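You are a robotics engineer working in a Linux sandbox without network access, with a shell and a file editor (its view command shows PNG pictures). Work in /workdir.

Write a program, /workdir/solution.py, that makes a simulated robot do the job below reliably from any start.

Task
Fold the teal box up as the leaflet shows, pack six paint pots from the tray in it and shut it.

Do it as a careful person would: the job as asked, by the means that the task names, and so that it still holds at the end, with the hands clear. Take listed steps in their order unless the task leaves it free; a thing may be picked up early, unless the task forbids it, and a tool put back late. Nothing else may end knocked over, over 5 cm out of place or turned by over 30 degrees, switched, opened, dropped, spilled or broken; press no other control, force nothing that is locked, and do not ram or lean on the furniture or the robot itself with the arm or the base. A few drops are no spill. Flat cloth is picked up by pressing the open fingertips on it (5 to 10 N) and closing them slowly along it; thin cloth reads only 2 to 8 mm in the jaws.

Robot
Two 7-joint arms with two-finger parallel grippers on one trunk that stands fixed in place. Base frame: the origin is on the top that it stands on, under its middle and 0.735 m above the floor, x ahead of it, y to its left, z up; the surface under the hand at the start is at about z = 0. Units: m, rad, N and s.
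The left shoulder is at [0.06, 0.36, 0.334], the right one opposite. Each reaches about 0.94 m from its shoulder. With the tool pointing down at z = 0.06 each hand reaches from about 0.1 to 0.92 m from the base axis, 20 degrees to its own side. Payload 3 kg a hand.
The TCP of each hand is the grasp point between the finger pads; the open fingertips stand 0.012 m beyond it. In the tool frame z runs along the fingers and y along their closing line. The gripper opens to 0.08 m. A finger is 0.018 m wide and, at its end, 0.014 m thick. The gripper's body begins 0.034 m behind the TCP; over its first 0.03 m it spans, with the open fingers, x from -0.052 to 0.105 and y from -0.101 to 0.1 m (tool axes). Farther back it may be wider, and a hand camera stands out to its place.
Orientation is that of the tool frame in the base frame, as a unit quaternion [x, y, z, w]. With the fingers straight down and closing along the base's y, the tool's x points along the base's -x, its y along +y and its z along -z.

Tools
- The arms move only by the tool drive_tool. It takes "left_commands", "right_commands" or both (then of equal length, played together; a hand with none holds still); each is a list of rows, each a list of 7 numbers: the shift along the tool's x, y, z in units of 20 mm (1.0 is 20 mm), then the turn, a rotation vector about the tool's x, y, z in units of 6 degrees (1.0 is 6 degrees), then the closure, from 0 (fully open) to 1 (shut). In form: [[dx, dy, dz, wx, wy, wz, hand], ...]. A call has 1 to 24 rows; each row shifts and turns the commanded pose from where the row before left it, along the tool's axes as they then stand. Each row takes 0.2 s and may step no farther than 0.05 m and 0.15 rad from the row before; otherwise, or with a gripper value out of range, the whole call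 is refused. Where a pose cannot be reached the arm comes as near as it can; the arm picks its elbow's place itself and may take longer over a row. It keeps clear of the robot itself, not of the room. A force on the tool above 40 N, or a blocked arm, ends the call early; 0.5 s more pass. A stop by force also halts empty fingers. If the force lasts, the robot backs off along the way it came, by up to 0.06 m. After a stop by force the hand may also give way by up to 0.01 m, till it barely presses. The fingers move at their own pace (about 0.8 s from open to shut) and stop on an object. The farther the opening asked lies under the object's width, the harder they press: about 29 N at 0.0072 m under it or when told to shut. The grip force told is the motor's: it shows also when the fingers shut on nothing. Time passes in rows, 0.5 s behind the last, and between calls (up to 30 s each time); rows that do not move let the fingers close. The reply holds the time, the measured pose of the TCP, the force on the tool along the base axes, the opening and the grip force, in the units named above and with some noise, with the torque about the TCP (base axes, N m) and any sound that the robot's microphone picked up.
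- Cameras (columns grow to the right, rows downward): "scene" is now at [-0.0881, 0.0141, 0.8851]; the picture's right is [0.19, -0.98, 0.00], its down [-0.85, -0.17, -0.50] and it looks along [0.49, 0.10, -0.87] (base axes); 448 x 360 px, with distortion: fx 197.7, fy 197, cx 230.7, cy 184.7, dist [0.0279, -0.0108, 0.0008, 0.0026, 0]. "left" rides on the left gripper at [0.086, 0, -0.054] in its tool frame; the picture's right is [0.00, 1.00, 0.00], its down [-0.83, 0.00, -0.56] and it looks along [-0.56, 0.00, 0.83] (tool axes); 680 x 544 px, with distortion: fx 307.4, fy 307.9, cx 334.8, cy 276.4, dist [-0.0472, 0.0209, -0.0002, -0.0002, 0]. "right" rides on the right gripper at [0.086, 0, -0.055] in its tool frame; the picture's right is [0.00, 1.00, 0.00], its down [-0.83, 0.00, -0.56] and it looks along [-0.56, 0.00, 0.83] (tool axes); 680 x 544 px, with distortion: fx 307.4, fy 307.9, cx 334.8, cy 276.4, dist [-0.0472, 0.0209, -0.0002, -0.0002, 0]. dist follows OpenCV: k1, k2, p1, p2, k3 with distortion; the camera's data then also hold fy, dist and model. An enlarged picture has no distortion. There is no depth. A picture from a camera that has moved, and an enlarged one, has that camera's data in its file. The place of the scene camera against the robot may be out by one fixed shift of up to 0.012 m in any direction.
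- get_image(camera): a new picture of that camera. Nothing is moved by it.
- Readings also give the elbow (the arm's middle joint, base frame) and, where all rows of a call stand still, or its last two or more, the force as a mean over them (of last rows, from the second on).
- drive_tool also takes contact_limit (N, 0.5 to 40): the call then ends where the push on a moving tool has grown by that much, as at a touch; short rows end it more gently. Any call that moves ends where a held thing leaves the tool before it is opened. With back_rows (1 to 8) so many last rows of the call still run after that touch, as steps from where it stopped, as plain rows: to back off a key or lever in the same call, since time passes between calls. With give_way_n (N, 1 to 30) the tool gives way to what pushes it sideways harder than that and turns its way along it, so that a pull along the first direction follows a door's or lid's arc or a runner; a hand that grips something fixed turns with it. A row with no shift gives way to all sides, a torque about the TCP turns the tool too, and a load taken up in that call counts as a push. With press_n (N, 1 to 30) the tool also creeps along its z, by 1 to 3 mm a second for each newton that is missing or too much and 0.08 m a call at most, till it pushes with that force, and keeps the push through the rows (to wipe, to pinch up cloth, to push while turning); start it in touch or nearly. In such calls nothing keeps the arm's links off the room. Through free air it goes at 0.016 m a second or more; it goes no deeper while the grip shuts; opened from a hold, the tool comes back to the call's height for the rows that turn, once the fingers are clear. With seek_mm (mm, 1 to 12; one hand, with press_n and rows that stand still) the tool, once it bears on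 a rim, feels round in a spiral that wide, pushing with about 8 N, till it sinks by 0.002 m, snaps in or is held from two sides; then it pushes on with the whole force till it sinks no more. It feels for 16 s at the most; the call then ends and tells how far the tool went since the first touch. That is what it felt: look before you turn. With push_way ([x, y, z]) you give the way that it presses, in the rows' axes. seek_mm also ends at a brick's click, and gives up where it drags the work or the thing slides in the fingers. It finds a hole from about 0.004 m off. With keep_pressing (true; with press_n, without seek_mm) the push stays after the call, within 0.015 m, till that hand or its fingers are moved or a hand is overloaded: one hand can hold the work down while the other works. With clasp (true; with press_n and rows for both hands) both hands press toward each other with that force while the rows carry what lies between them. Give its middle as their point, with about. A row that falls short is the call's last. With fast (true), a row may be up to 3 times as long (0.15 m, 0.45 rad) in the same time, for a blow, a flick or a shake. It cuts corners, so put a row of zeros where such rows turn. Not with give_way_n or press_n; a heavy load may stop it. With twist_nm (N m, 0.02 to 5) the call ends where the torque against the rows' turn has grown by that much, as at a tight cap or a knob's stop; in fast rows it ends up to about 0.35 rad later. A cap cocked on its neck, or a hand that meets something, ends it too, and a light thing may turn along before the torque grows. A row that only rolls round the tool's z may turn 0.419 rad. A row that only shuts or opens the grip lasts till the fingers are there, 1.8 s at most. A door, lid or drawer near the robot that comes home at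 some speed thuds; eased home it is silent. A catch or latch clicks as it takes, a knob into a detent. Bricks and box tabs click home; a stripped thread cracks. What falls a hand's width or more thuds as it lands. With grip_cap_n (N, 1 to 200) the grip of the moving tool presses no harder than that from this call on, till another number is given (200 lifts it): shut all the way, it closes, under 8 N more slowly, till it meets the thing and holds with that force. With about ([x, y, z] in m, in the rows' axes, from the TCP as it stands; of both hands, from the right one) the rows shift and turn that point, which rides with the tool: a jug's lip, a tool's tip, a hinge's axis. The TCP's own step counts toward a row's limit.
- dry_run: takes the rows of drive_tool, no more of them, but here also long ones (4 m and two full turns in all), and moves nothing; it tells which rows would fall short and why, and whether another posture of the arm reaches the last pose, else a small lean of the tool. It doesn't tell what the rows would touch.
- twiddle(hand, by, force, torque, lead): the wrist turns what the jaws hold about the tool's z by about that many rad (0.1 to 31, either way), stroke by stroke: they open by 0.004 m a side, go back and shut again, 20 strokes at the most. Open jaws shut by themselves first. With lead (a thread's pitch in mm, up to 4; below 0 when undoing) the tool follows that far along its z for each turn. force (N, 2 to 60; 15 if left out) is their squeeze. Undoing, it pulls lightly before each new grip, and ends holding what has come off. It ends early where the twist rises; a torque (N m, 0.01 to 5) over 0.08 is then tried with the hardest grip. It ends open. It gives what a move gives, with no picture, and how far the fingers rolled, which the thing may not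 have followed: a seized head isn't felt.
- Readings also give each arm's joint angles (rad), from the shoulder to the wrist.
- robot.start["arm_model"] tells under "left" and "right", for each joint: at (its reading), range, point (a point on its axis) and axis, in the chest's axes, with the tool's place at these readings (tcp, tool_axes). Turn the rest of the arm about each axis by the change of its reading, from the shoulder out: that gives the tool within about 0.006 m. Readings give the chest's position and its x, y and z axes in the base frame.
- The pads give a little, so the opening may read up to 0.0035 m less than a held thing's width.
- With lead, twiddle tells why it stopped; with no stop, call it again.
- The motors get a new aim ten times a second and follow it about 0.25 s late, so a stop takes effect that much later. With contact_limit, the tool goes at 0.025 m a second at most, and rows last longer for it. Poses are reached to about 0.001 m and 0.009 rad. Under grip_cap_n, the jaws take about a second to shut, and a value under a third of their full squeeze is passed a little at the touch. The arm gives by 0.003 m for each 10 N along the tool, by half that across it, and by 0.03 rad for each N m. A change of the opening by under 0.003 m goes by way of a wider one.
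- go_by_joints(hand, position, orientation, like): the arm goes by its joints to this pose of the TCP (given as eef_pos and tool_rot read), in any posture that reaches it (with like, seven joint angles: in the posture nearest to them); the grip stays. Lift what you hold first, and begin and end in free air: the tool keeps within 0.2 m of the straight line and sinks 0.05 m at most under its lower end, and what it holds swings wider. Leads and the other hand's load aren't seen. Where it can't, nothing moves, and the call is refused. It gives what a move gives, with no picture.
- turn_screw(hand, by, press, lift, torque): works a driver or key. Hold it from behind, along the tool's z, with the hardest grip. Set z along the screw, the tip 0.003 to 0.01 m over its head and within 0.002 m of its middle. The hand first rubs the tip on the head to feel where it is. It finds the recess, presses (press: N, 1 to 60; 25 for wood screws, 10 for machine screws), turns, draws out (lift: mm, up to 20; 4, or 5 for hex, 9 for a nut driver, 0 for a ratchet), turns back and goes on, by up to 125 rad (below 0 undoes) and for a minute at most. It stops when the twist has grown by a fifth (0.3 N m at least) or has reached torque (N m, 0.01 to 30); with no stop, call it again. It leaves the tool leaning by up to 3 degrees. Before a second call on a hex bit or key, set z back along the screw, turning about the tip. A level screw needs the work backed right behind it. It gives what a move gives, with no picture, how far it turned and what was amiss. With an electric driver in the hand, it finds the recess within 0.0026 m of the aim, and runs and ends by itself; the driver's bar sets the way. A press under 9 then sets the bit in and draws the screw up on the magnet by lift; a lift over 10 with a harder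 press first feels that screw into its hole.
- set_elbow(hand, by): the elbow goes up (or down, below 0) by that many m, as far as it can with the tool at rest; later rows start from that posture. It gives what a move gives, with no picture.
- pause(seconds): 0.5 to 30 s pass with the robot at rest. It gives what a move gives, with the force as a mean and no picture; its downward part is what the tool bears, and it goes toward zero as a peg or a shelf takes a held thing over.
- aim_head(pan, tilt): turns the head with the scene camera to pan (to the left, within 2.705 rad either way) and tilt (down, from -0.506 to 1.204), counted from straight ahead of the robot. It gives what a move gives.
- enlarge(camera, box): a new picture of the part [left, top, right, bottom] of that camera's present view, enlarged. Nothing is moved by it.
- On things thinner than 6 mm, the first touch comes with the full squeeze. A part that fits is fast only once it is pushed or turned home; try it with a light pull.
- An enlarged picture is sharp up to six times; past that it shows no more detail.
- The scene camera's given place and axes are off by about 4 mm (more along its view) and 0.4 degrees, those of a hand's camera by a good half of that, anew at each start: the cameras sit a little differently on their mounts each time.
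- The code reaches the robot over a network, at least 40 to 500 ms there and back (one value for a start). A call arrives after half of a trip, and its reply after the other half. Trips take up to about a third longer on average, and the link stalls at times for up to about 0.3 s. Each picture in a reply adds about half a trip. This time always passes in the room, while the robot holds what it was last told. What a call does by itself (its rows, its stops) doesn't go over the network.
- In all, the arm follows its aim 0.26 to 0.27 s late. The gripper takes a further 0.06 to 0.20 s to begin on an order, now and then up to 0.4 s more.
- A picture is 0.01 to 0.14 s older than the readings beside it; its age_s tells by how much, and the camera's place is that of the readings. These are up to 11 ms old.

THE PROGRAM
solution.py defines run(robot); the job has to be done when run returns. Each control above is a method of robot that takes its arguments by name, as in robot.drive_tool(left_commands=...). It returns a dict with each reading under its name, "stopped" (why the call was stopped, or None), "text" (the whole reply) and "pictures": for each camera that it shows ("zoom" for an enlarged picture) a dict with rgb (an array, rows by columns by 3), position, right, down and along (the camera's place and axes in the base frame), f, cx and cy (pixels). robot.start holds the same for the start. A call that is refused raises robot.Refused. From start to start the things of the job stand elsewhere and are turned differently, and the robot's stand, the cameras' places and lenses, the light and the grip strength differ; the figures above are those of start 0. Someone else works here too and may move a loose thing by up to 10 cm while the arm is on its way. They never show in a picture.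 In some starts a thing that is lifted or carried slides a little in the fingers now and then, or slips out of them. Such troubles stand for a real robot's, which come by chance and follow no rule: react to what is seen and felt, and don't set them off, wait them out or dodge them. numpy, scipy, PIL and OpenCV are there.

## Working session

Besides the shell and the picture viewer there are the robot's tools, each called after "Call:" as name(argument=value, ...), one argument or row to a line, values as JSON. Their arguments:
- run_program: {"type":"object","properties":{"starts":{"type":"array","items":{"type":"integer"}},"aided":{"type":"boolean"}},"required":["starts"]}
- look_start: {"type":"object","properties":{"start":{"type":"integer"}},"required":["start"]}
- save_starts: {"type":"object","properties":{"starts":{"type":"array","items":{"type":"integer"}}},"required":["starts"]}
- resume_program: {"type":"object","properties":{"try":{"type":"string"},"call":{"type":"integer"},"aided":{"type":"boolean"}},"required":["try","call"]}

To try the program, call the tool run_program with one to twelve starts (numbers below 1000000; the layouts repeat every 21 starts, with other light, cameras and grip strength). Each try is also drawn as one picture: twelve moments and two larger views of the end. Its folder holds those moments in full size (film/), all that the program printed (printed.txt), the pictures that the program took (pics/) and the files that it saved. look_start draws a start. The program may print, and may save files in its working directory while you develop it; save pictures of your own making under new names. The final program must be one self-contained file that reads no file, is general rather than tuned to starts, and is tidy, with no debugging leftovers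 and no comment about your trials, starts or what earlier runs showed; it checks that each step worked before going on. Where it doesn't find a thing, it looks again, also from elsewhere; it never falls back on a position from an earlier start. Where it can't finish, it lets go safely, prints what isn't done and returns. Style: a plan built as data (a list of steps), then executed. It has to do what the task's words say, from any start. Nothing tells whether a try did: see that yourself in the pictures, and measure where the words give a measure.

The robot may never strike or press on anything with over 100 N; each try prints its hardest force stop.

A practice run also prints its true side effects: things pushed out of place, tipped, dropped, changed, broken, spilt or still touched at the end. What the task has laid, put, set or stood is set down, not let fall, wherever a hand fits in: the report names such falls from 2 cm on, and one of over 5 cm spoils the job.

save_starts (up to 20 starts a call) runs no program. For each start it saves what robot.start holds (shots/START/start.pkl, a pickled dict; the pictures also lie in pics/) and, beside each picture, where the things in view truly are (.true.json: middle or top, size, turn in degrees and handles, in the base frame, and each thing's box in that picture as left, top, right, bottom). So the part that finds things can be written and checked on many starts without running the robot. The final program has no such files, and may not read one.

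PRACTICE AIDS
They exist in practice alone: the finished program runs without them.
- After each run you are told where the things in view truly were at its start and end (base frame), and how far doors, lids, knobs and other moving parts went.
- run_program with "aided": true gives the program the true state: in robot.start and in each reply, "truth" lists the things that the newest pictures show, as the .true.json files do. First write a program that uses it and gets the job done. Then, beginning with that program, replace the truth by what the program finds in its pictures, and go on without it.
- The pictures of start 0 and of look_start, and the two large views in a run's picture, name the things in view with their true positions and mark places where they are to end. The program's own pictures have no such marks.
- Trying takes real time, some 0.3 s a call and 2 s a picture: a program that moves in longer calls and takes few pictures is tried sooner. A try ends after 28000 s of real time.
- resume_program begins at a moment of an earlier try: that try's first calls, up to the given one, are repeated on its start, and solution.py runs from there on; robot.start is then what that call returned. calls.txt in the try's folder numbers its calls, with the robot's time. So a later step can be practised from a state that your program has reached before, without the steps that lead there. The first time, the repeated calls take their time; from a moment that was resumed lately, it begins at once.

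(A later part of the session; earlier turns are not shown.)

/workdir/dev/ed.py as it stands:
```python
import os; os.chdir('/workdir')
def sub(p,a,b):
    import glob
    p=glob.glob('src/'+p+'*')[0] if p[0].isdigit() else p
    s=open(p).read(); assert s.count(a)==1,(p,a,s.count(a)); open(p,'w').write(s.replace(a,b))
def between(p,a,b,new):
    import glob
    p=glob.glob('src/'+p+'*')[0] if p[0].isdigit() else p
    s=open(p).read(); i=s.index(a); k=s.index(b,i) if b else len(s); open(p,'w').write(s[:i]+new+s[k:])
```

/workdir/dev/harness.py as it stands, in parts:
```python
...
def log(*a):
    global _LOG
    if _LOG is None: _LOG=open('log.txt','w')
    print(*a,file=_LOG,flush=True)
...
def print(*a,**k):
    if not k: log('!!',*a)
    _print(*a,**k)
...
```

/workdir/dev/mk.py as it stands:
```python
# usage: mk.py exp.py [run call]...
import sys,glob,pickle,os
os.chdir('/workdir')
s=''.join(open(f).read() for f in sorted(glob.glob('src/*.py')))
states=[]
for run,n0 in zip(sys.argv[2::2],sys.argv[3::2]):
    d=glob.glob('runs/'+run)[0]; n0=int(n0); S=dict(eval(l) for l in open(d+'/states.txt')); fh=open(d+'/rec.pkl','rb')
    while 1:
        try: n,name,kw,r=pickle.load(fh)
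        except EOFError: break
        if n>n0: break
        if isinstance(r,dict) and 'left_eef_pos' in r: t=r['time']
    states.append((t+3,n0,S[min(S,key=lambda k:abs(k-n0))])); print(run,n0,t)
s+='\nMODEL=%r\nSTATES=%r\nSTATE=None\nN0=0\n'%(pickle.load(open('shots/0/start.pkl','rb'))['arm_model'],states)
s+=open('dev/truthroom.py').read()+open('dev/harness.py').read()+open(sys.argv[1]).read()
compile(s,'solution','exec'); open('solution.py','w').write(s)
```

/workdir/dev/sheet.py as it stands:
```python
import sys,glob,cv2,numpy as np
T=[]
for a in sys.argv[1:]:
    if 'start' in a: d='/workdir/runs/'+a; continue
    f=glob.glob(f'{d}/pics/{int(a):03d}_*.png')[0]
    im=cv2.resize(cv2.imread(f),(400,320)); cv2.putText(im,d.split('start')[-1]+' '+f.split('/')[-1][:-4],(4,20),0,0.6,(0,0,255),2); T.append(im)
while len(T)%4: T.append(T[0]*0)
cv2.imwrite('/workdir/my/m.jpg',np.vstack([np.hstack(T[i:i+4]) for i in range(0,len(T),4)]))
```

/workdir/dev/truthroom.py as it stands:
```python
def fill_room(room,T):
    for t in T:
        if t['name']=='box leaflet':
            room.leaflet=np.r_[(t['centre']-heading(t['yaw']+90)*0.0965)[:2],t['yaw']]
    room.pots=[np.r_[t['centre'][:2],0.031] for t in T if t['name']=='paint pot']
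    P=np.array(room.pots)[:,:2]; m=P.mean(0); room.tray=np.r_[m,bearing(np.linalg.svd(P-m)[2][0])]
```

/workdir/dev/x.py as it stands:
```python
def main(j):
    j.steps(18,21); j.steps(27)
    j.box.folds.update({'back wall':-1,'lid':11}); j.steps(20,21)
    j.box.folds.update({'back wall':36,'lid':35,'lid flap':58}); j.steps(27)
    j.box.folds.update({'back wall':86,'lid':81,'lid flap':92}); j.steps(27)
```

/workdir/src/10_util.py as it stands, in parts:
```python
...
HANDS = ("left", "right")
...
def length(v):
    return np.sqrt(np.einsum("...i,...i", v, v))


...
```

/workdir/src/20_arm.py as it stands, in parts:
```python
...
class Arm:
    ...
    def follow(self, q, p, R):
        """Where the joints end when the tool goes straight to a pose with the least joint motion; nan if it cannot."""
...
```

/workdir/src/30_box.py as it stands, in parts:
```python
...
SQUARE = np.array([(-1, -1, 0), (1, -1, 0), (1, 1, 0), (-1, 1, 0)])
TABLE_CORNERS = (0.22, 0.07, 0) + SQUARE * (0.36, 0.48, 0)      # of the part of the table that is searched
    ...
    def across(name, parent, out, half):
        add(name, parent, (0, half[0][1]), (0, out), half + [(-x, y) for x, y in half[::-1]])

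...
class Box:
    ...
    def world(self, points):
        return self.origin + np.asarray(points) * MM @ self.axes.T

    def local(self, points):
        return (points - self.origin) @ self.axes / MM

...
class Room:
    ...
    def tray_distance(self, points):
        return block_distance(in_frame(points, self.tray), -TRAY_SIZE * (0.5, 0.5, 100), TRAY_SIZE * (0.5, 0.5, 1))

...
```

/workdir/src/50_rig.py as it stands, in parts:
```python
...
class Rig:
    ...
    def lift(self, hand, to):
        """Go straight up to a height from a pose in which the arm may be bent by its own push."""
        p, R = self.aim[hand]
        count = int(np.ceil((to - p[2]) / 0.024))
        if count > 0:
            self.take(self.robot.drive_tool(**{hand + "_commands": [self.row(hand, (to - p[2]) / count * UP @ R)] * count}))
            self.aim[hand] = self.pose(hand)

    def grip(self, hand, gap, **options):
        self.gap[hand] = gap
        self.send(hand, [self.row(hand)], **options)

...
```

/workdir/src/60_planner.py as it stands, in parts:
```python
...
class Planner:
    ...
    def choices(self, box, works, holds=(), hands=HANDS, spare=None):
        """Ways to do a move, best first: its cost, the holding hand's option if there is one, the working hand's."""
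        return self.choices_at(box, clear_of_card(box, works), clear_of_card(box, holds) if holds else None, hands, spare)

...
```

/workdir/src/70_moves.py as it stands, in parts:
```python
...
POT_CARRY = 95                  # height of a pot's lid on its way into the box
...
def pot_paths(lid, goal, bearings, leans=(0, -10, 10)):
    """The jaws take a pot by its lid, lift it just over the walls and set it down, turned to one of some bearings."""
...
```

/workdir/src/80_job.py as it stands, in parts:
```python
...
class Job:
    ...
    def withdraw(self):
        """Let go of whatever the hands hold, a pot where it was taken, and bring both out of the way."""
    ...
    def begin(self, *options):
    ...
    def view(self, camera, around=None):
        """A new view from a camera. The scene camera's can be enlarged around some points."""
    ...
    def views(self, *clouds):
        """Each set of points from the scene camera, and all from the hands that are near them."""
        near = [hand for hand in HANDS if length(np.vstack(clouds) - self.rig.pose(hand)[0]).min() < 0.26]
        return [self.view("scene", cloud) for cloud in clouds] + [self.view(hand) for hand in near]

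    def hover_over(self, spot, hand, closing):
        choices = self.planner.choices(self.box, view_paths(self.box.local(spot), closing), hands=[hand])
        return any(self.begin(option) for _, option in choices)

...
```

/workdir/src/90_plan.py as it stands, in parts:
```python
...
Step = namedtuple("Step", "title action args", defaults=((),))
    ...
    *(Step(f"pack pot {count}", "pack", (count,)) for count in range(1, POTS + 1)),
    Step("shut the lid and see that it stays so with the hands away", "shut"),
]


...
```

```bash
cd /workdir; grep -h "POT_GRASP" runs/09[124]_start{60,78,100}/solution.py 2>/dev/null | cut -c1-200; python3 dev/sheet.py 094_start120 853 854 855 891 094_start101 $(ls runs/094_start101/pics/*zoom.png | sed 's/.*\///;s/_.*//' | sort -n | tail -5 | head -1) 094_start105 $(ls runs/094_start105/pics/*zoom.png | sed 's/.*\///;s/_.*//' | sort -n | tail -5 | head -1) 094_start106 $(ls runs/094_start106/pics/*zoom.png | sed 's/.*\///;s/_.*//' | sort -n | tail -5 | head -1) 094_start108 $(ls runs/094_start108/pics/*zoom.png | sed 's/.*\///;s/_.*//' | sort -n | tail -5 | head -1); sed -n 806,836p runs/094_start120/calls.txt | tr '\n' ';'
```

```text
POT_GRASP = 12                  # how far they reach down a pot
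            return Way(top - (POT_GRASP + 8) * UP - (TIP + 8) * R[:, 2], R, gap, speed, folds)
POT_GRASP = 12                  # how far they reach down a pot
            return Way(top - (POT_GRASP + 8) * UP - (TIP + 8) * R[:, 2], R, gap, speed, folds)
POT_GRASP = 12                  # how far they reach down a pot
            return Way(top - (POT_GRASP + 8) * UP - (TIP + 8) * R[:, 2], R, gap, speed, folds)
POT_GRASP = 15                  # how far they reach down a pot, when upright
            return Way(top - (POT_GRASP + 8 - abs(lean) / 5) * UP - (TIP + 8) * R[:, 2], R, gap, speed, folds)
806 1275.6 s go_by_joints;807 1278.2 s go_by_joints;808 1279.7 s go_by_joints;809 1279.8 s dry_run;810 1281.2 s drive_tool;811 1281.4 s get_image;812 1281.7 s enlarge;813 1282.0 s get_image;814 1282.3 s get_image;815 1284.9 s drive_tool;816 1286.2 s drive_tool;817 1291.7 s drive_tool;818 1296.0 s drive_tool;819 1297.7 s drive_tool;820 1298.8 s drive_tool;821 1300.2 s drive_tool;822 1301.7 s drive_tool;823 1303.1 s drive_tool;824 1304.7 s drive_tool;825 1306.0 s drive_tool;826 1307.3 s drive_tool;827 1308.2 s drive_tool;828 1309.3 s drive_tool;829 1311.4 s drive_tool;830 1313.9 s drive_tool;831 1315.2 s drive_tool;832 1317.8 s go_by_joints;833 1320.4 s go_by_joints;834 1322.7 s go_by_joints;835 1325.8 s go_by_joints;836 1327.0 s aim_head;
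```

View /workdir/my/m.jpg

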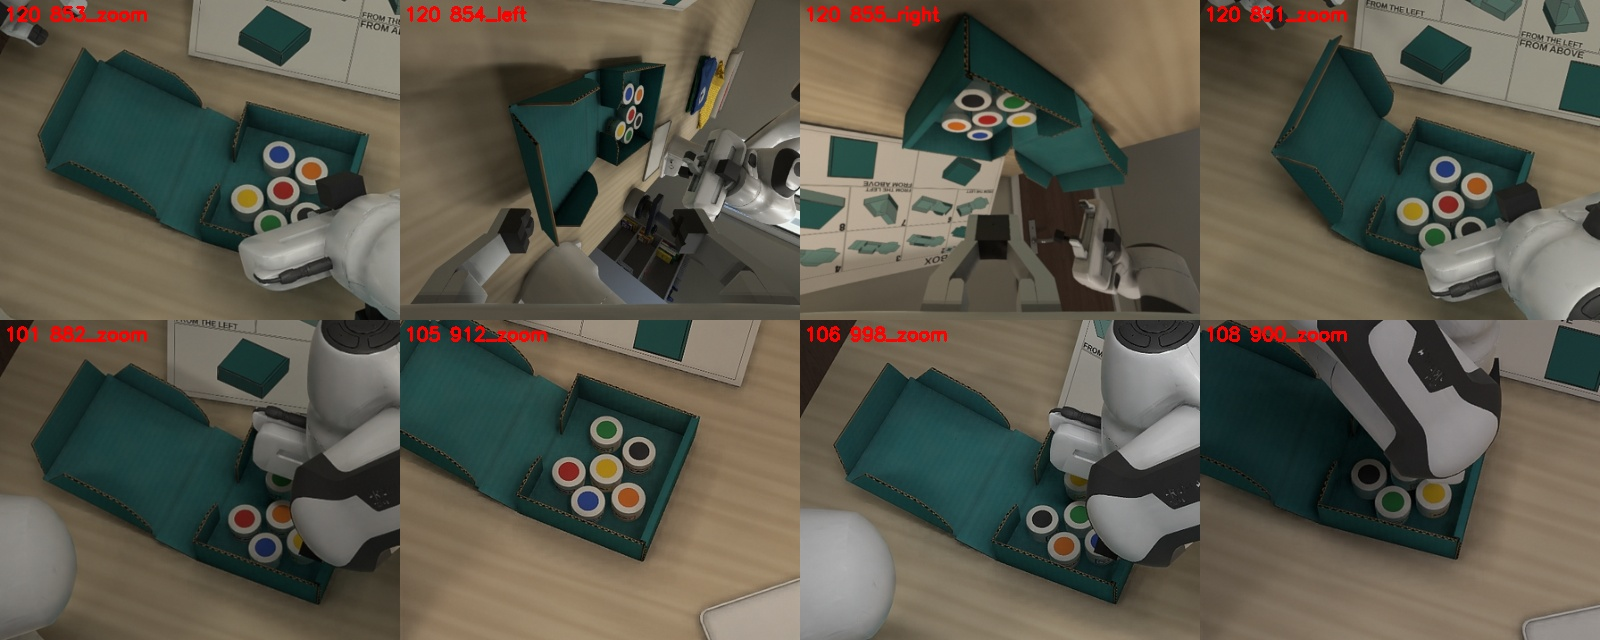

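```bash
cd /workdir; cat src/60_planner.py; sed -n 1,60p src/70_moves.py; grep "^==" runs/092_start*/log.txt | grep " 2[34] " | cut -c1-70
```

```text
# ---------------------------------------------------------------- choosing postures and routes

PARKED = {"left": (0.36, 0.50, 0.31), "right": (0.36, -0.48, 0.31)}
WRIST_FROM_BASE = 0.25                          # the robot keeps a wrist so far from its own base,
PALM_FROM_BASE = 0.153, 0.153, 0.153, 0.126     # and the palm's three balls and the camera so far from the other one
WORKBENCH = (0.16, -0.02, -110), (0.44, 0.34, 30)       # the range of places at which the box is worked on
FOLDED_ELBOW = 2.83                             # it does not go by its joints to a posture with the elbow bent more

# Lists of ways in the box's frame, from free air to free air, and whether the fingers may touch raised card on them.
Path = namedtuple("Path", "legs cost touches", defaults=(True,))
Option = namedtuple("Option", "cost hand path q")       # q: the joints at each way that names its folds


def key_ways(path):
    return [way for leg in path.legs for way in leg if way.folds]


def penalty(room, least, plenty):
    return np.where(room >= least, (np.maximum(plenty - room, 0) / (plenty - least)) ** 2, np.inf)


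def blocks_room(p, R, blocks, points):
    """How far the blocks of a tool keep from points on the middle of a card, for each of several tool poses."""
    if not len(points):
        return np.ones(len(p))
    local = ((points - p[:, None]) @ R / MM).astype(np.float32)
    room = np.min([block_distance(local, low, high).min(1) for low, high in blocks.astype(np.float32)], axis=0)
    return (room - CARD / 2) * MM


def hand_room(p, R, gap, points):
    """How far the hand and its fingers keep from some points, for each of several tool poses and gaps."""
    room = blocks_room(p, R, HAND_BLOCKS, points)
    for width in np.unique(gap):
        alike = (gap == width) & (room > 0)
        room[alike] = np.minimum(room[alike], blocks_room(p[alike], R[alike], finger_blocks(width), points))
    return room


def poses(box, ways):
    p, R, gap = (np.array(column) for column in list(zip(*ways))[:3])
    return box.world(p), box.axes @ R, gap


def rated(paths, cost_of):
    """The paths whose ways are all possible, with the cost of the worst way added to each."""
    worst = np.zeros(len(paths))
    for ways in zip(*map(key_ways, paths)):
        alive = np.flatnonzero(np.isfinite(worst))
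        if len(alive):
            worst[alive] = np.maximum(worst[alive], cost_of([ways[i] for i in alive]))
    return [path._replace(cost=path.cost + cost) for path, cost in zip(paths, worst) if cost < np.inf]


def clear_of_card(box, paths):
    """The paths on which the hand does not run into the box itself, wherever that lies."""
    def cost_of(ways):
        p, R, gap = poses(box, ways)
        points = np.concatenate([box.folded(folds).raised_points() for folds in ways[0].folds])
        return penalty(blocks_room(p, R, HAND_BLOCKS, points) if paths[0].touches else hand_room(p, R, gap, points), 0.0005, 0.008)

    return rated(paths, cost_of)


def unlike(options, tried):
    return [option for option in options if option.hand != tried.hand or length(option.q[0] - tried.q[0]) > 0.3]


class Planner:
    def __init__(self, arms, room, rng):
        self.arms, self.room, self.rng = arms, room, rng
        self.shunned = []               # options that went wrong, so that a new try goes another way
        self.radius = arms["left"].radius
        link = arms["left"].link
        self.inner, self.moving, self.outer = link < 3, link > 1, link > 4
        self.wrist, self.palm = np.argmin(length(arms["left"].centre - arms["left"].points[4])), np.argmax(link == 6) + (1, 2, 3, 6)
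        self.apart = np.add.outer(self.radius, self.radius)
        self.parked = {}
        for hand in HANDS:
            q = arms[hand].postures(np.array([PARKED[hand]]), pointing_down(90)[None])[0]
            self.parked[hand] = q[np.argmin(abs(q[:, [0, 2, 4]]).sum(1))]

    def between(self, a, b):
        """Least gap between each set of balls in a and each set in b."""
        gaps = spatial.distance.cdist(a.reshape(-1, 3), b.reshape(-1, 3)).reshape(*a.shape[:2], *b.shape[:2])
        return (gaps - self.apart[:, None]).min((1, 3))

    def berth(self, option, other):
        """How far an arm keeps, all along its path, from the other one in a given posture."""
        return self.between(self.arms[option.hand].balls(option.q), self.arms[OTHER[option.hand]].balls(other[None])).min()

    def hiders(self, joints, gaps, camera):
        """Balls, each as centre and radius, around all of the robot that can stand in a camera's way."""
        balls = [(0, 0, 0.04, 0.055), (0.045, 0, 0.09, 0.035), (-0.05, 0, 0.09, 0.035)]
        for hand, arm in self.arms.items():
            (p,), (R,) = arm.tool_pose(joints[hand][None])
            balls += [(*arm.points[0][:2], z, 0.075) for z in (0.04, 0.12, 0.2)]
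            balls += [(*p + R @ (0, side * (gaps[hand] / 2 + y), z) * MM, radius * MM)
                      for side in (-1, 1) for y, z, radius in FINGER_BALLS]
            if hand == camera:
                balls += [(*p + R @ (0, y, -55) * MM, 0.029) for y in range(-100, 101, 20)]
            else:
                balls += list(np.column_stack([arm.balls(joints[hand][None])[0], np.maximum(1.1 * arm.radius, 0.058 * (arm.link == 4))]))
        return np.array(balls)

    def arm_rooms(self, hand, q):
        """How far the arm keeps from the room, from itself and from what the robot forbids."""
        balls = self.arms[hand].balls(q)
        room = (self.room.distance(balls[:, self.moving]) - self.radius[self.moving]).min(1)
        own = length(balls[:, self.outer, None] - balls[:, None, self.inner]) - self.radius[self.inner]
        wrist = length((balls[:, self.wrist] - self.arms[hand].points[0])[:, :2]) - WRIST_FROM_BASE
        palm = (length((balls[:, self.palm] - self.arms[OTHER[hand]].points[0])[..., :2]) - PALM_FROM_BASE).min(1)
        return [room, (own.min(2) - self.radius[self.outer]).min(1), wrist, palm]

    def strain(self, hand, q):
        arm = self.arms[hand]
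        cost = penalty(arm.slack(q), 0.04, 0.3) + penalty(q[:, 3], 0.75, 1.2) + 0.08 * abs(q[:, 4]) + 0.03 * abs(q[:, 2])
        cost += penalty(length(np.sin(q[:, [1, 5]])), 0.12, 0.25)       # shoulder and wrist both straight
        good = np.isfinite(cost)
        cost[good] += penalty(np.min(self.arm_rooms(hand, q[good]), axis=0), 0.008, 0.045)
        return cost

    def room_cost(self, box, ways, pots):
        """How near the hand comes to the things around in each of several poses, whichever arm takes it there."""
        p, R, gap = poses(box, ways)
        body, tips = (p[:, None] + blocks * MM @ inverse(R) for blocks in (corners(HAND_BLOCKS), finger_corners(gap)))
        rooms = [self.room.tray_distance(body), self.room.tray_distance(tips), self.room.distance(tips) - 0.003,
                 body[..., 2] - CARD * MM, np.maximum(TABLE_LEFT - tips[..., 1], tips[..., 2] - 0.01)]
        return penalty(np.minimum(np.hstack(rooms).min(1), hand_room(p, R, gap, pots)), 0.0005, 0.008)

    def options(self, box, paths, hands=HANDS, spare=None):
        """The paths that a hand can follow, each in its best postures, cheapest first."""
        pots, keep = self.room.pot_points(spare), max(2, 300 // (len(paths) + 1))
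        paths = rated(paths, lambda ways: self.room_cost(box, ways, pots))
        if not paths:
            return []
        P, R = (np.array([[way[k] for way in key_ways(path)] for path in paths]) for k in (0, 1))
        P, R, found = box.world(P), box.axes @ R, []
        for hand in hands:
            q, index = self.arms[hand].postures(P[:, 0], R[:, 0])
            cost = np.where(q[:, 3] < FOLDED_ELBOW, self.strain(hand, q), np.inf)
            order = np.lexsort((cost, index))
            rank = np.arange(len(order)) - np.searchsorted(index[order], index[order])
            order = order[(rank < keep) & np.isfinite(cost[order])]
            Q, index, cost = [q[order]], index[order], cost[order]
            for t in range(1, P.shape[1]):
                Q.append(self.arms[hand].follow(np.where(np.isfinite(cost)[:, None], Q[-1], np.nan), P[index, t], R[index, t]))
                cost = np.maximum(cost, self.strain(hand, Q[-1]))
            cost += 0.2 * np.ptp(np.array(Q)[..., 4], axis=0)
            for option in self.shunned:
                cost += (option.hand == hand) * np.maximum(1.5 - 2 * length(Q[0] - option.q[0]), 0)
            found += [Option(c + paths[i].cost, hand, paths[i], q) for c, i, q in zip(cost, index, np.stack(Q, 1)) if c < np.inf]
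        return sorted(found, key=lambda option: option.cost)

    def choices(self, box, works, holds=(), hands=HANDS, spare=None):
        """Ways to do a move, best first: its cost, the holding hand's option if there is one, the working hand's."""
        return self.choices_at(box, clear_of_card(box, works), clear_of_card(box, holds) if holds else None, hands, spare)

    def easiest_place(self, box, works, holds=()):
        """The place near the box's own at which a move is easiest, if there is any."""
        works, holds = clear_of_card(box, works), clear_of_card(box, holds)[:200] if holds else None
        works = [works[i] for i in self.rng.permutation(len(works))[:50]]
        boxes = [box.moved(place) for place in self.rng.uniform(*WORKBENCH, (5000, 3))]
        points, least, best = box.local(box.points())[::3], np.inf, None
        for there in sorted(boxes, key=box.gone):
            effort = 4 * box.gone(there)
            if effort > least - 0.7:
                break
            if self.room.card_distance(there.world(points)).min() > 0.012:
                cost = effort + next(self.choices_at(there, works, holds), [np.inf])[0]
                least, best = (cost, there.place) if cost < least else (least, best)
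        return best

    def choices_at(self, box, works, holds, hands=HANDS, spare=None):
        works = self.options(box, works, hands, spare)
        if holds is not None and works:
            holds = self.options(box, holds, {OTHER[work.hand] for work in works})
            for least in (0.012, 0.016, 0.022, 0.03):
                cost, hold, work = self.pair(works, holds, least)
                if cost < np.inf:
                    yield cost, hold, work
                    works, holds = unlike(works, work), unlike(holds, hold)
        else:
            works = [work._replace(cost=work.cost + penalty(self.berth(work, self.parked[OTHER[work.hand]]), 0.008, 0.045))
                     for work in works[:500]]
            works = sorted((work for work in works if work.cost < np.inf), key=lambda work: work.cost)
            for _ in range(6):
                if works:
                    yield works[0].cost, works[0]
                    works = unlike(works, works[0])

    def pair(self, works, holds, least):
        """The cheapest working and holding option whose arms keep so far apart."""
        bound, found = np.inf, (None, None)
        for hand in HANDS:
            theirs = [option for option in holds if option.hand != hand][:900]
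            if not theirs:
                continue
            balls = self.arms[OTHER[hand]].balls(np.array([option.q[-1] for option in theirs]))
            for work in [option for option in works if option.hand == hand][:120]:
                cost, crowding = work.cost + np.array([option.cost for option in theirs]), np.zeros(len(theirs))
                for pose in self.arms[hand].balls(work.q)[::-1]:
                    alive = cost + crowding < bound
                    if alive.any():
                        crowding[alive] = np.maximum(crowding[alive], penalty(self.between(pose[None], balls[alive])[0], least, 0.045))
                best = np.argmin(cost + crowding)
                if cost[best] + crowding[best] < bound:
                    bound, found = cost[best] + crowding[best], (theirs[best], work)
        return bound, *found

    def route(self, hand, start, goal, other, points, gap, direct):
        """Postures that lead from start to goal by straight joint moves, or None. other: the other arm's joints."""
        arm, other = self.arms[hand], self.arms[OTHER[hand]].balls(other[None])
        blocks = np.concatenate([HAND_BLOCKS, finger_blocks(gap), [[(-20, -20, 0), (20, 20, 30)]]])

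        def rooms(q):
            p, R = arm.tool_pose(q)
            balls, body = arm.balls(q), p[:, None] + corners(blocks) * MM @ inverse(R)
            leaflet = np.minimum((self.room.leaflet_distance(balls) - self.radius).min(1), self.room.leaflet_distance(body).min(1))
            return np.column_stack([self.between(balls, other)[:, 0], leaflet - 0.015, body[..., 2].min(1) - 0.03,
                                    blocks_room(p, R, blocks, points), *self.arm_rooms(hand, q)])

        ends = rooms(np.array([start, goal]))
        least = np.minimum(ends.min(0) - 0.003, 0.022)
        if ends[1, 0] < 0.005:
            return None

        def clear(a, b):
            q = np.linspace(a, b, 3 + int(length(b - a) / 0.07))
            p = arm.tool_pose(q)[0]
            return (length(p - np.linspace(p[0], p[-1], len(p))).max() < 0.17 and p[:, 2].min() > p[[0, -1], 2].min() - 0.035
                    and (rooms(q) > least).all())

        if direct and clear(start, goal):
            return [goal]
        p, R = arm.tool_pose(np.array([start, goal]))
        rng = self.rng
        end = rng.integers(2, size=80)
        lifted = arm.follow(np.array([start, goal])[end], p[end] + rng.uniform((-0.1, -0.15, 0), (0.1, 0.15, 0.2), (80, 3)), R[end])
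        between = start + rng.uniform(0, 1, (400, 1)) * (goal - start) + rng.normal(0, 0.4, (400, 7))
        nodes = np.vstack([lifted, between])
        nodes = nodes[(arm.slack(nodes) > 0.08) & (nodes[:, 3] < FOLDED_ELBOW)]
        nodes = nodes[(rooms(nodes) > np.maximum(least, 0.01)).all(1) & (arm.tool_pose(nodes)[1][:, 2, 2] < -0.6)]
        nodes = np.vstack([start, goal, nodes[:150]])
        cost = spatial.distance.cdist(nodes, nodes) + 0.5
        cost[0, 1], checked = np.inf, set()
        for _ in range(300):
            before = csgraph.dijkstra(cost, indices=0, return_predecessors=True)[1]
            if before[1] < 0:
                break
            chain = [1]
            while chain[0]:
                chain.insert(0, before[chain[0]])
            for edge in zip(chain, chain[1:]):
                if edge not in checked and not clear(*nodes[list(edge)]):
                    cost[edge] = np.inf
                    break
                checked.add(edge)
            else:
                return list(nodes[chain[1:]])
        return None


# ---------------------------------------------------------------- the ways to make each move

AS_IT_IS = [{}]
HOVER = 85                      # height of the fingertips between moves
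SKIM = 0.8                      # their height over the table when they catch a flat edge
DRAG_SPEED = 0.01               # m/s at which flat card slides without chattering
EAR_TURN = 143                  # degrees to which pinching jaws can turn an ear
POT_GRASP = 15                  # how far they reach down a pot, when upright
POT_RELEASE = 45                # the gap to which they open inside the box
POT_CARRY = 95                  # height of a pot's lid on its way into the box
PACKING = [(-27, 39, 160), (-51, 2, 110), (-6, 1, 46), (-30, -36, 167), (40, 19, 120), (30, -24, 15)]


def spring_back(degrees):
    """Where a crease comes to rest after it was folded so far."""
    return max(0.0, 0.6 * (degrees - 15))


def above(p, height=HOVER + TIP):
    return np.array([p[0], p[1], height])


def lean_cost(lean):
    return 0.5 * (length(lean) / 30) ** 2


def press_path(spot, R, gap, states, cost):
    p = spot - fingertip(R, -UP, gap)
    down = [Way(above(p, p[2] + HOVER), R, gap, folds=AS_IT_IS), Way(p + 30 * UP, R, gap, folds=AS_IT_IS),
            Way(p + 10 * UP, R, gap), Way(p + 3 * UP, R, gap, 0.02)]
    checked = p + 7 * UP if spot[2] > CARD else p       # a wall pressed on does not count as being in the way
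    return Path([down, [Way(checked, R, gap, folds=states)]], cost, False)


def hold_paths(area, states, rng, count=1500):
    """A fingertip presses somewhere on a rectangle of flat card, clear of the panels in all the given states."""
    paths = []
    for _ in range(count):
        lean = heading(rng.uniform(0, 360)) * rng.uniform(0, 32)
        R = pointing_down(rng.uniform(0, 360), lean)
        gap = WIDE_OPEN if abs(R[2, 1]) > 0.1 and rng.random() < 0.5 else 0
        paths.append(press_path(np.append(rng.uniform(*area), CARD), R, gap, states, lean_cost(lean)))
    return paths


def rim_paths():
    """A fingertip lies squarely across the top of the rolled front wall and presses on it."""
    return [press_path((x, RIM_Y, RIM_HEIGHT), pointing_down(closing, lean * X), 0, AS_IT_IS, lean_cost(lean * X))
            for x, closing, lean in itertools.product(range(-64, 65, 8), range(0, 360, 90), range(-35, 36, 5))]


def view_paths(middle, closing):
    """The hand hovers high over a spot, turned to about a given bearing, for its camera's sake."""
    return [Path([[Way(above(middle + (x, y, 0), 190), pointing_down(closing + skew), folds=AS_IT_IS)]],
                 np.hypot(x, y) / 100 + abs(skew) / 50, False)
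            for x, y, skew in itertools.product(range(-120, 121, 40), range(-120, 121, 40), (-20, 0, 20))]


runs/092_start44/log.txt:== 23 pack pot 3 call 774 real 2374 cpu 388
runs/092_start44/log.txt:== 24 pack pot 4 call 800 real 2418 cpu 395
runs/092_start59/log.txt:== 23 pack pot 3 call 727 real 1452 cpu 113
runs/092_start59/log.txt:== 24 pack pot 4 call 754 real 1508 cpu 121
runs/092_start60/log.txt:== 23 pack pot 3 call 725 real 1656 cpu 111
runs/092_start60/log.txt:== 24 pack pot 4 call 752 real 1717 cpu 118
runs/092_start63/log.txt:== 23 pack pot 3 call 765 real 2078 cpu 340
runs/092_start63/log.txt:== 24 pack pot 4 call 792 real 2122 cpu 348
runs/092_start74/log.txt:== 23 pack pot 3 call 672 real 1469 cpu 103
runs/092_start74/log.txt:== 24 pack pot 4 call 699 real 1536 cpu 110
runs/092_start75/log.txt:== 23 pack pot 3 call 768 real 2349 cpu 362
runs/092_start75/log.txt:== 24 pack pot 4 call 795 real 2393 cpu 370
runs/092_start76/log.txt:== 23 pack pot 3 call 908 real 2504 cpu 315
runs/092_start76/log.txt:== 24 pack pot 4 call 938 real 2550 cpu 322
runs/092_start77/log.txt:== 0 find the box, the pots and the leaflet c
runs/092_start77/log.txt:== 23 pack pot 3 call 717 real 1616 cpu 104
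runs/092_start77/log.txt:== 24 pack pot 4 call 747 real 1689 cpu 112
runs/092_start79/log.txt:== 23 pack pot 3 call 785 real 2197 cpu 302
runs/092_start79/log.txt:== 24 pack pot 4 call 816 real 2257 cpu 311
runs/092_start85/log.txt:== 0 find the box, the pots and the leaflet c
runs/092_start85/log.txt:== 23 pack pot 3 call 738 real 2000 cpu 267
runs/092_start85/log.txt:== 24 pack pot 4 call 764 real 2043 cpu 273
runs/092_start88/log.txt:== 23 pack pot 3 call 724 real 1442 cpu 110
runs/092_start88/log.txt:== 24 pack pot 4 call 751 real 1496 cpu 117
```

```bash
cd /workdir; python3 - <<'E'
exec(open('/workdir/dev/ed.py').read())
sub('90','''with the hands away", "shut"),
''','''with the hands away", "shut"),
    Step("bring the hands clear", "withdraw"),
''')
E
sed -n 1,30p src/20_arm.py
cat > dev/drop.py <<'E'
def raw(j,tag):
    r=j.rig.robot.get_image(camera='scene')
    P=[t for t in r['truth'] if t['name']=='paint pot']
    log('  RAW',tag,[(np.round(j.box.local(np.array(t['centre']))).astype(int).tolist(),t['tilt']) for t in P]); return P
def drop(j,goal,pot=None):
    loose=sorted((p for p in j.room.pots if j.room.tray_distance(p*(1,1,0))<0),key=lambda p:length(p-j.box.origin))
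    pot=loose[0] if pot is None else pot
    ch=j.planner.choices(j.box,pot_paths(j.box.local(pot),np.array([*goal,POT_CARRY-11.]),range(0,360,90)),spare=pot)
    o=next(o for _,o in ch if j.begin(o)); down,across,_,_=o.path.legs
    j.follow(o.hand,down,rest=1); j.rig.grip(o.hand,0); j.follow(o.hand,[w._replace(gap=0) for w in across[:-1]]); j.rig.grip(o.hand,70,may_stop=True)
    j.rig.lift(o.hand,0.15); j.room.pots=[p for p in j.room.pots if p is not pot]
def show(j):
    j.withdraw(); j.overview=j.view('scene'); P=raw(j,'end'); j.view('scene',TABLE_CORNERS); j.views(SQUARE*0.2+j.room.tray*(1,1,0),j.box.world(SQUARE*120))
    for t in P:
        if t['tilt']>5 or t['centre'][2]>0.022:
            log('  ',t); c=np.array(t['centre']); j.view('scene',c+SQUARE*0.05)
            for closing in (0,90,180,270):
                for h in HANDS:
                    if j.hover_over(c,h,closing): j.view(h); log('  pic',j.npics-1); break
            j.withdraw()
E
cat dev/drop.py > dev/x.py; cat >> dev/x.py <<'E'
def main(j):
    for g in [(0,-83),(50,-64),(14,8)]: drop(j,g)
    show(j)
E
python3 dev/mk.py dev/x.py 092_start74 672
```

```text
# ---------------------------------------------------------------- shape and kinematics of the arms

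TIP, FINGER_THICKNESS, WIDE_OPEN = 12.3, 14, 80
HAND_BLOCKS = np.array([                    # opposite corners in the tool frame
    [(-19, -101, -50), (19, 101, -34)], [(-28, -102, -100), (28, 102, -50)], [(-52, -18, -80), (-26, 18, -43)],
    [(73, -22, -84), (111, 22, -46)], [(0, -15, -110), (100, 15, -76)], [(-42, -42, -300), (42, 42, -100)]], float)
HAND_BALLS = np.array(                      # centre and radius in the tool frame
    [[0, y, -67, 33] for y in (-74, -37, 0, 37, 74)]
    + [[-33, 0, -62, 25], [92, 0, -65, 27], [58, 0, -90, 20], [0, -60, -128, 30], [0, 60, -128, 30],
       [0, 0, -125, 46], [0, 0, -165, 47], [0, 0, -207, 49], [0, 0, -250, 49]]) * MM
FINGER_BALLS = [(7, 5, 13), (10, -8, 14), (14, -20, 16), (15, -32, 18)]       # outward from the pad, along the tool, radius


def finger_blocks(gap):
    pad = gap / 2
    one = np.array([[(-9, pad, -5), (9, pad + 14, TIP)], [(-10, pad, -15), (10, pad + 19, -5)],
                    [(-10, pad, -34), (10, pad + 25, -15)]])
    return np.sort(np.concatenate([one, one * (1, -1, 1)]), axis=1)


def corners(blocks):
    return np.array([c for low, high in blocks for c in itertools.product(*zip(low, high))])


def finger_corners(gaps):
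    shut = corners(finger_blocks(0))
    return shut + gaps[:, None, None] * (corners(finger_blocks(1)) - shut)

092_start74 672 1164.1
```

Call:
resume_program(
  try="092_start74",
  call=672,
  aided=true,
)

```text
start 74: the program ran to its end; ended at 1301 s after 67 calls; force stops 2, the hardest at 40 N; side effects: paint pot was dropped, not set down; paint pot was dropped, not set down; paint pot was let fall 6 cm into its place; paint pot was let fall 6 cm into its place; picture: runs/095_start74/film.png
truly, at the start (base frame, m): teal box middle [0.196, 0.149, 0.002], turned -61.0 degrees; paint pot middle [0.165, -0.119, 0.018], turned -57.0 degrees; teal box inside top [0.197, 0.15, 0.003], turned -61.0 degrees; paint pot middle [0.257, -0.151, 0.018], turned -55.0 degrees; paint pot middle [0.101, -0.149, 0.018], turned -85.0 degrees; paint pot middle [0.13, -0.21, 0.018], turned -71.0 degrees; paint pot middle [0.193, -0.181, 0.018], turned -83.0 degrees; paint pot middle [0.228, -0.09, 0.018], turned -69.0 degrees; box leaflet middle [0.641, 0.166, 0.133], turned -101.0 degrees; folded blue t-shirt middle [0.326, -0.467, 0.031], turned -89.0 degrees; folded green t-shirt middle [0.328, -0.463, 0.01], turned -91.0 degrees; teal box right lid wing middle [0.421, 0.161, 0.002], turned to 0.0 degrees (shut 90.0, open 0.0); teal box right back ear middle [0.338, 0.103, 0.002], turned to 0.0 degrees (shut 90.0, open 0.0); teal box lid flap middle [0.451, 0.291, 0.002], turned to 0.0 degrees (shut 90.0, open 0.0)
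truly, at the end (base frame, m): teal box middle [0.372, 0.116, 0.002], turned 0.0 degrees; paint pot middle [0.344, 0.154, 0.017], turned -69.0 degrees; teal box inside top [0.372, 0.117, 0.003], turned 0.0 degrees; paint pot middle [0.322, 0.118, 0.017], turned 95.0 degrees; paint pot middle [0.367, 0.115, 0.017], turned -51.0 degrees; paint pot middle [0.383, -0.013, 0.014], turned 123.0 degrees; paint pot middle [0.424, 0.147, 0.022], turned -64.0 degrees; paint pot middle [0.186, -0.125, 0.018], turned -89.0 degrees; teal box lid flap middle [0.373, 0.381, 0.085], turned to 56.9 degrees (shut 90.0, open 0.0); folded blue t-shirt middle [0.326, -0.467, 0.031], turned -89.0 degrees; folded green t-shirt middle [0.328, -0.463, 0.01], turned -91.0 degrees; teal box left lid wing middle [0.294, 0.305, 0.061], turned to 91.9 degrees (shut 90.0, open 0.0); teal box right lid wing middle [0.452, 0.305, 0.061], turned to 89.0 degrees (shut 90.0, open 0.0); teal box lid middle [0.372, 0.308, 0.042], turned to -0.5 degrees (shut 90.0, open 0.0); teal box back wall middle [0.372, 0.216, 0.01], turned to 19.5 degrees (shut 90.0, open 0.0); teal box left back ear middle [0.316, 0.188, 0.027], turned to 91.8 degrees (shut 90.0, open 0.0)
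truly, parts that move: teal box right lid wing turns from 90 (shut) to 0 (open) degrees: 0 at the start, 0 to 163 on the way, 89 at the end; teal box right back ear turns from 90 (shut) to 0 (open) degrees: 0 at the start, -5 to 170.5 on the way, 90.7 at the end; teal box lid flap turns from 90 (shut) to 0 (open) degrees: 0 at the start, 0 to 111.5 on the way, 56.9 at the end; teal box left lid wing turns from 90 (shut) to 0 (open) degrees: 0 at the start, 0 to 168.2 on the way, 91.9 at the end; teal box left back ear turns from 90 (shut) to 0 (open) degrees: 0 at the start, -1.2 to 169.8 on the way, 91.8 at the end; teal box lid turns from 90 (shut) to 0 (open) degrees: 0 at the start, -0.5 to 0.8 on the way, -0.5 at the end; teal box back wall turns from 90 (shut) to 0 (open) degrees: -0 at the start, -1.2 to 19.5 on the way, 19.5 at the end; teal box right side turns from 90 (shut) to 0 (open) degrees: -0 at the start, -0 to 137.1 on the way, 89.1 at the end
```

```bash
cd /workdir; grep -v "swing\|opt " runs/095_start74/log.txt | cut -c1-260 | tail -42; ls runs/095_start74/pics | grep png | tr '\n' ' '
```

```text
POT TILT [0.383, -0.013, 0.014] 180
POT TILT [0.424, 0.147, 0.022] 86
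POT TILT [0.383, -0.013, 0.014] 180
POT TILT [0.424, 0.147, 0.022] 86
POT TILT [0.383, -0.013, 0.014] 180
POT TILT [0.424, 0.147, 0.022] 86
  pic 10
POT TILT [0.383, -0.013, 0.014] 180
POT TILT [0.424, 0.147, 0.022] 86
   {'name': 'paint pot', 'centre': [0.424, 0.147, 0.022], 'size': [0.038, 0.038, 0.027], 'yaw': -64.0, 'tilt': 86, 'foot_top_z': [0.0, 0.044]}
POT TILT [0.383, -0.013, 0.014] 180
POT TILT [0.424, 0.147, 0.022] 86
POT TILT [0.383, -0.013, 0.014] 180
POT TILT [0.424, 0.147, 0.022] 86
POT TILT [0.383, -0.013, 0.014] 180
POT TILT [0.424, 0.147, 0.022] 86
POT TILT [0.383, -0.013, 0.014] 180
POT TILT [0.424, 0.147, 0.022] 86
  pic 12
POT TILT [0.383, -0.013, 0.014] 180
POT TILT [0.424, 0.147, 0.022] 86
POT TILT [0.383, -0.013, 0.014] 180
POT TILT [0.424, 0.147, 0.022] 86
POT TILT [0.383, -0.013, 0.014] 180
POT TILT [0.424, 0.147, 0.022] 86
  pic 13
POT TILT [0.383, -0.013, 0.014] 180
POT TILT [0.424, 0.147, 0.022] 86
POT TILT [0.383, -0.013, 0.014] 180
POT TILT [0.424, 0.147, 0.022] 86
POT TILT [0.383, -0.013, 0.014] 180
POT TILT [0.424, 0.147, 0.022] 86
  pic 14
POT TILT [0.383, -0.013, 0.014] 180
POT TILT [0.424, 0.147, 0.022] 86
POT TILT [0.383, -0.013, 0.014] 180
POT TILT [0.424, 0.147, 0.022] 86
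POT TILT [0.383, -0.013, 0.014] 180
POT TILT [0.424, 0.147, 0.022] 86
  pic 15
POT TILT [0.383, -0.013, 0.014] 180
POT TILT [0.424, 0.147, 0.022] 86
732_left.png 733_scene.png 765_scene.png 766_scene.png 767_zoom.png 768_zoom.png 769_zoom.png 770_zoom.png 774_left.png 777_left.png 781_left.png 785_left.png 787_zoom.png 790_left.png 793_left.png 796_left.png 799_left.png 
```

```bash
cd /workdir; sed -i "/POT TILT/d" dev/harness.py; grep -v "swing\|POT TILT" runs/095_start74/log.txt | cut -c1-170 | head -24; python3 dev/sheet.py 095_start74 768 769 774 781 790 793 796 799
```

```text
  opt l c0.33 p[-177. -297.] cam90 lean[-0. -0.] gap38
677 t1179 l [-177.1 -297.5   92.2] F [-0.3 -0.2 -0.3] M  o60.5 h0
678 t1182 l [-176.  -297.2   29.4] F [-0.2 -0.2 -0.3] M  o60.5 h-0
679 t1184 l [-176.  -297.2   29.5] F [-0.2 -0.1  0.3] M  o36.7 h0
680 t1187 l [ -0.4 -82.8  91.9] F [-1.   0.9  0. ] M  o36.7 h-0
681 t1189 l [ -0.9 -82.7  91.9] F [0.1 0.2 0. ] M  o69.4 h-0
682 t1190 l [ -0.6 -81.1 149.9] F [0.8 0.6 0.6] M  o69.4 h0
  opt l c0.65 p[-269. -265.] cam-50 lean[-0. -0.] gap38
686 t1201 l [-269.1 -265.8   91.8] F [-0.1  0.   0.1] M  o59.4 h0
687 t1204 l [-268.3 -264.8   27.8] F [-0.4  0.1  0.7] M  o59.4 h-0
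688 t1205 l [-268.4 -264.8   27.7] F [ 0.  -0.1  0. ] M  o0.0 h0
689 t1210 l [ 49.7 -63.1  92.2] F [0.3 0.6 0.9] M  o0.0 h0
690 t1212 l [ 49.4 -63.2  92.1] F [-0.1  0.1 -0.1] M  o70.1 h-0
691 t1214 l [ 50.6 -63.9 149.2] F [ 0.6 -0.5 -1. ] M  o70.1 h1
  opt l c1.22 p[-239. -323.] cam70 lean[3. 9.] gap38
695 t1223 l [-238.9 -323.5   94.2] F [-0.1 -0.2  0.1] M  o59.8 h0
696 t1225 l [-239.6 -322.7   29.9] F [ 1.1  0.2 -0.2] M  o59.8 h0
697 t1227 l [-239.6 -322.7   30. ] F [ 0.2 -0.1 -0.1] M  o36.4 h-0
698 t1232 l [15.3 12.1 94.1] F [ 1.  -0.8  0.1] M  o36.4 h0
699 t1234 l [14.6 11.7 94.2] F [ 0.1 -0.1 -0. ] M  o70.8 h-0
700 t1235 l [ 13.2  10.7 151. ] F [ 0.8 -0.5  1.3] M  o70.8 h2
701 t1238 l [ 13.7  11.1 309.3] F [ 0.4 -0.7 -0.1] M  o70.8 h-0
  RAW end [([-28, 36, 17], 0), ([-50, 0, 17], 0), ([-5, -3, 17], 0), ([11, -130, 14], 180), ([52, 30, 22], 86), ([-185, -243, 18], 0)]
   {'name': 'paint pot', 'centre': [0.383, -0.013, 0.014], 'size': [0.038, 0.038, 0.027], 'yaw': 123.0, 'tilt': 180, 'foot_top_z': [0.0, 0.027]}
```

View /workdir/my/m.jpg

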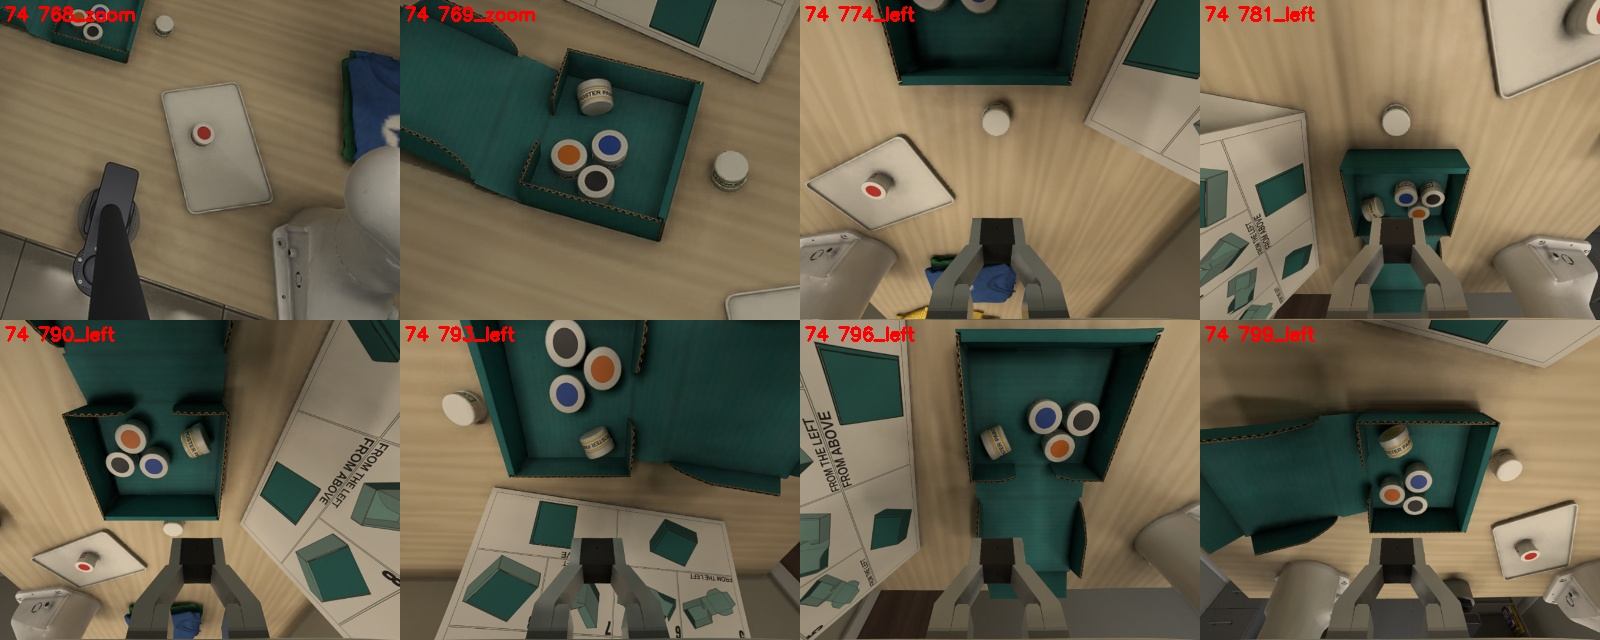

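```bash
cd /workdir; cat dev/env.py; python3 - <<'E'
import cv2,numpy as np
a=cv2.imread('/workdir/runs/095_start74/pics/770_zoom.png'); b=cv2.imread('/workdir/runs/095_start74/pics/787_zoom.png')
c=cv2.imread('/workdir/runs/095_start74/pics/793_left.png')[160:260,285:385]
print(a.shape); h,w=a.shape[:2]
cv2.imwrite('/workdir/my/m.jpg',np.hstack([cv2.resize(x,(360,360),interpolation=cv2.INTER_CUBIC) for x in (a[h//2-60:h//2+60,w//2-60:w//2+60],b[h//2-60:h//2+60,w//2-60:w//2+60],c)]))
E
```

```text
import sys,glob,pickle,time,json,os
os.chdir('/workdir')
for f in sorted(glob.glob('/workdir/src/*.py')): exec(compile(open(f).read(),f,'exec'))
np.set_printoptions(suppress=True,precision=3,linewidth=200)
def start(i): return pickle.load(open(f'shots/{i}/start.pkl','rb'))
def things(i):
    T=[]
    for c in ('scene','left','right'):
        for t in json.load(open(f'shots/{i}/pics/000_{c}.true.json'))['things']:
            if 'centre' in t and not any(u['name']==t['name'] and u['centre']==t['centre'] for u in T): T.append(t)
    return T
exec(open('dev/truthroom.py').read())
def world(i):
    s=start(i); arms={h:Arm(s['arm_model'][h],np.array([0,0,0.334])) for h in HANDS}
    room=Room([a.points[0] for a in arms.values()]); T=things(i); fill_room(room,T)
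    t=[t for t in T if t['name']=='teal box'][0]
    return Planner(arms,room,np.random.default_rng(0)),Box(*t['centre'][:2],t['yaw'])
def recs(run):
    fh=open(glob.glob('runs/'+run+'*')[0]+'/rec.pkl','rb'); R={}
    while 1:
        try: n,name,kw,r=pickle.load(fh); R[n]=(name,kw,r)
        except EOFError: return R
def looks(run):
    fh=open(glob.glob('runs/'+run)[0]+'/looks.pkl','rb'); L=[]
    while 1:
        try: L.append(pickle.load(fh))
        except EOFError: return L
def picfiles(run): return sorted(glob.glob('runs/'+run+'/pics/*.png'),key=lambda f:int(os.path.basename(f).split('_')[0]))[3:]
def pic(f):
    p={k:np.array(v) if isinstance(v,list) else v for k,v in json.load(open(f[:-3]+'json')).items()}; p['rgb']=cv2.imread(f)[...,::-1].copy()
    c=os.path.basename(f)[:-4].split('_')[1]; return ('scene' if c=='zoom' else c),p
def montage(ims,cols,w,out='my/m.jpg',labels=None,gamma=0.8):
    o=[]
    for i,im in enumerate(ims):
        im=cv2.resize(im,(w,int(w*0.8)),interpolation=cv2.INTER_AREA if im.shape[1]>w else cv2.INTER_CUBIC)
        if im.ndim==2: im=np.dstack([im]*3)
        im=(255*(im[...,::-1]/255.)**gamma).astype(np.uint8).copy()
        if labels: cv2.putText(im,str(labels[i]),(3,14),0,0.45,(0,255,255),1)
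        o.append(im)
    while len(o)%cols: o.append(o[0]*0)
    cv2.imwrite(out,np.vstack([np.hstack(o[i:i+cols]) for i in range(0,len(o),cols)]),[1,88])
def state(run,step):
    S=[eval(l) for l in open(glob.glob('runs/'+run)[0]+'/states.txt')]; st=S[step][1]
    P,_=world(0); P.room.leaflet=np.array(st['leaflet']); P.room.tray=np.array(st['tray']); P.room.pots=[np.array(p) for p in st['pots']]
    return P,Box(*st['place'],st['folds'])
(358, 448, 3)
```

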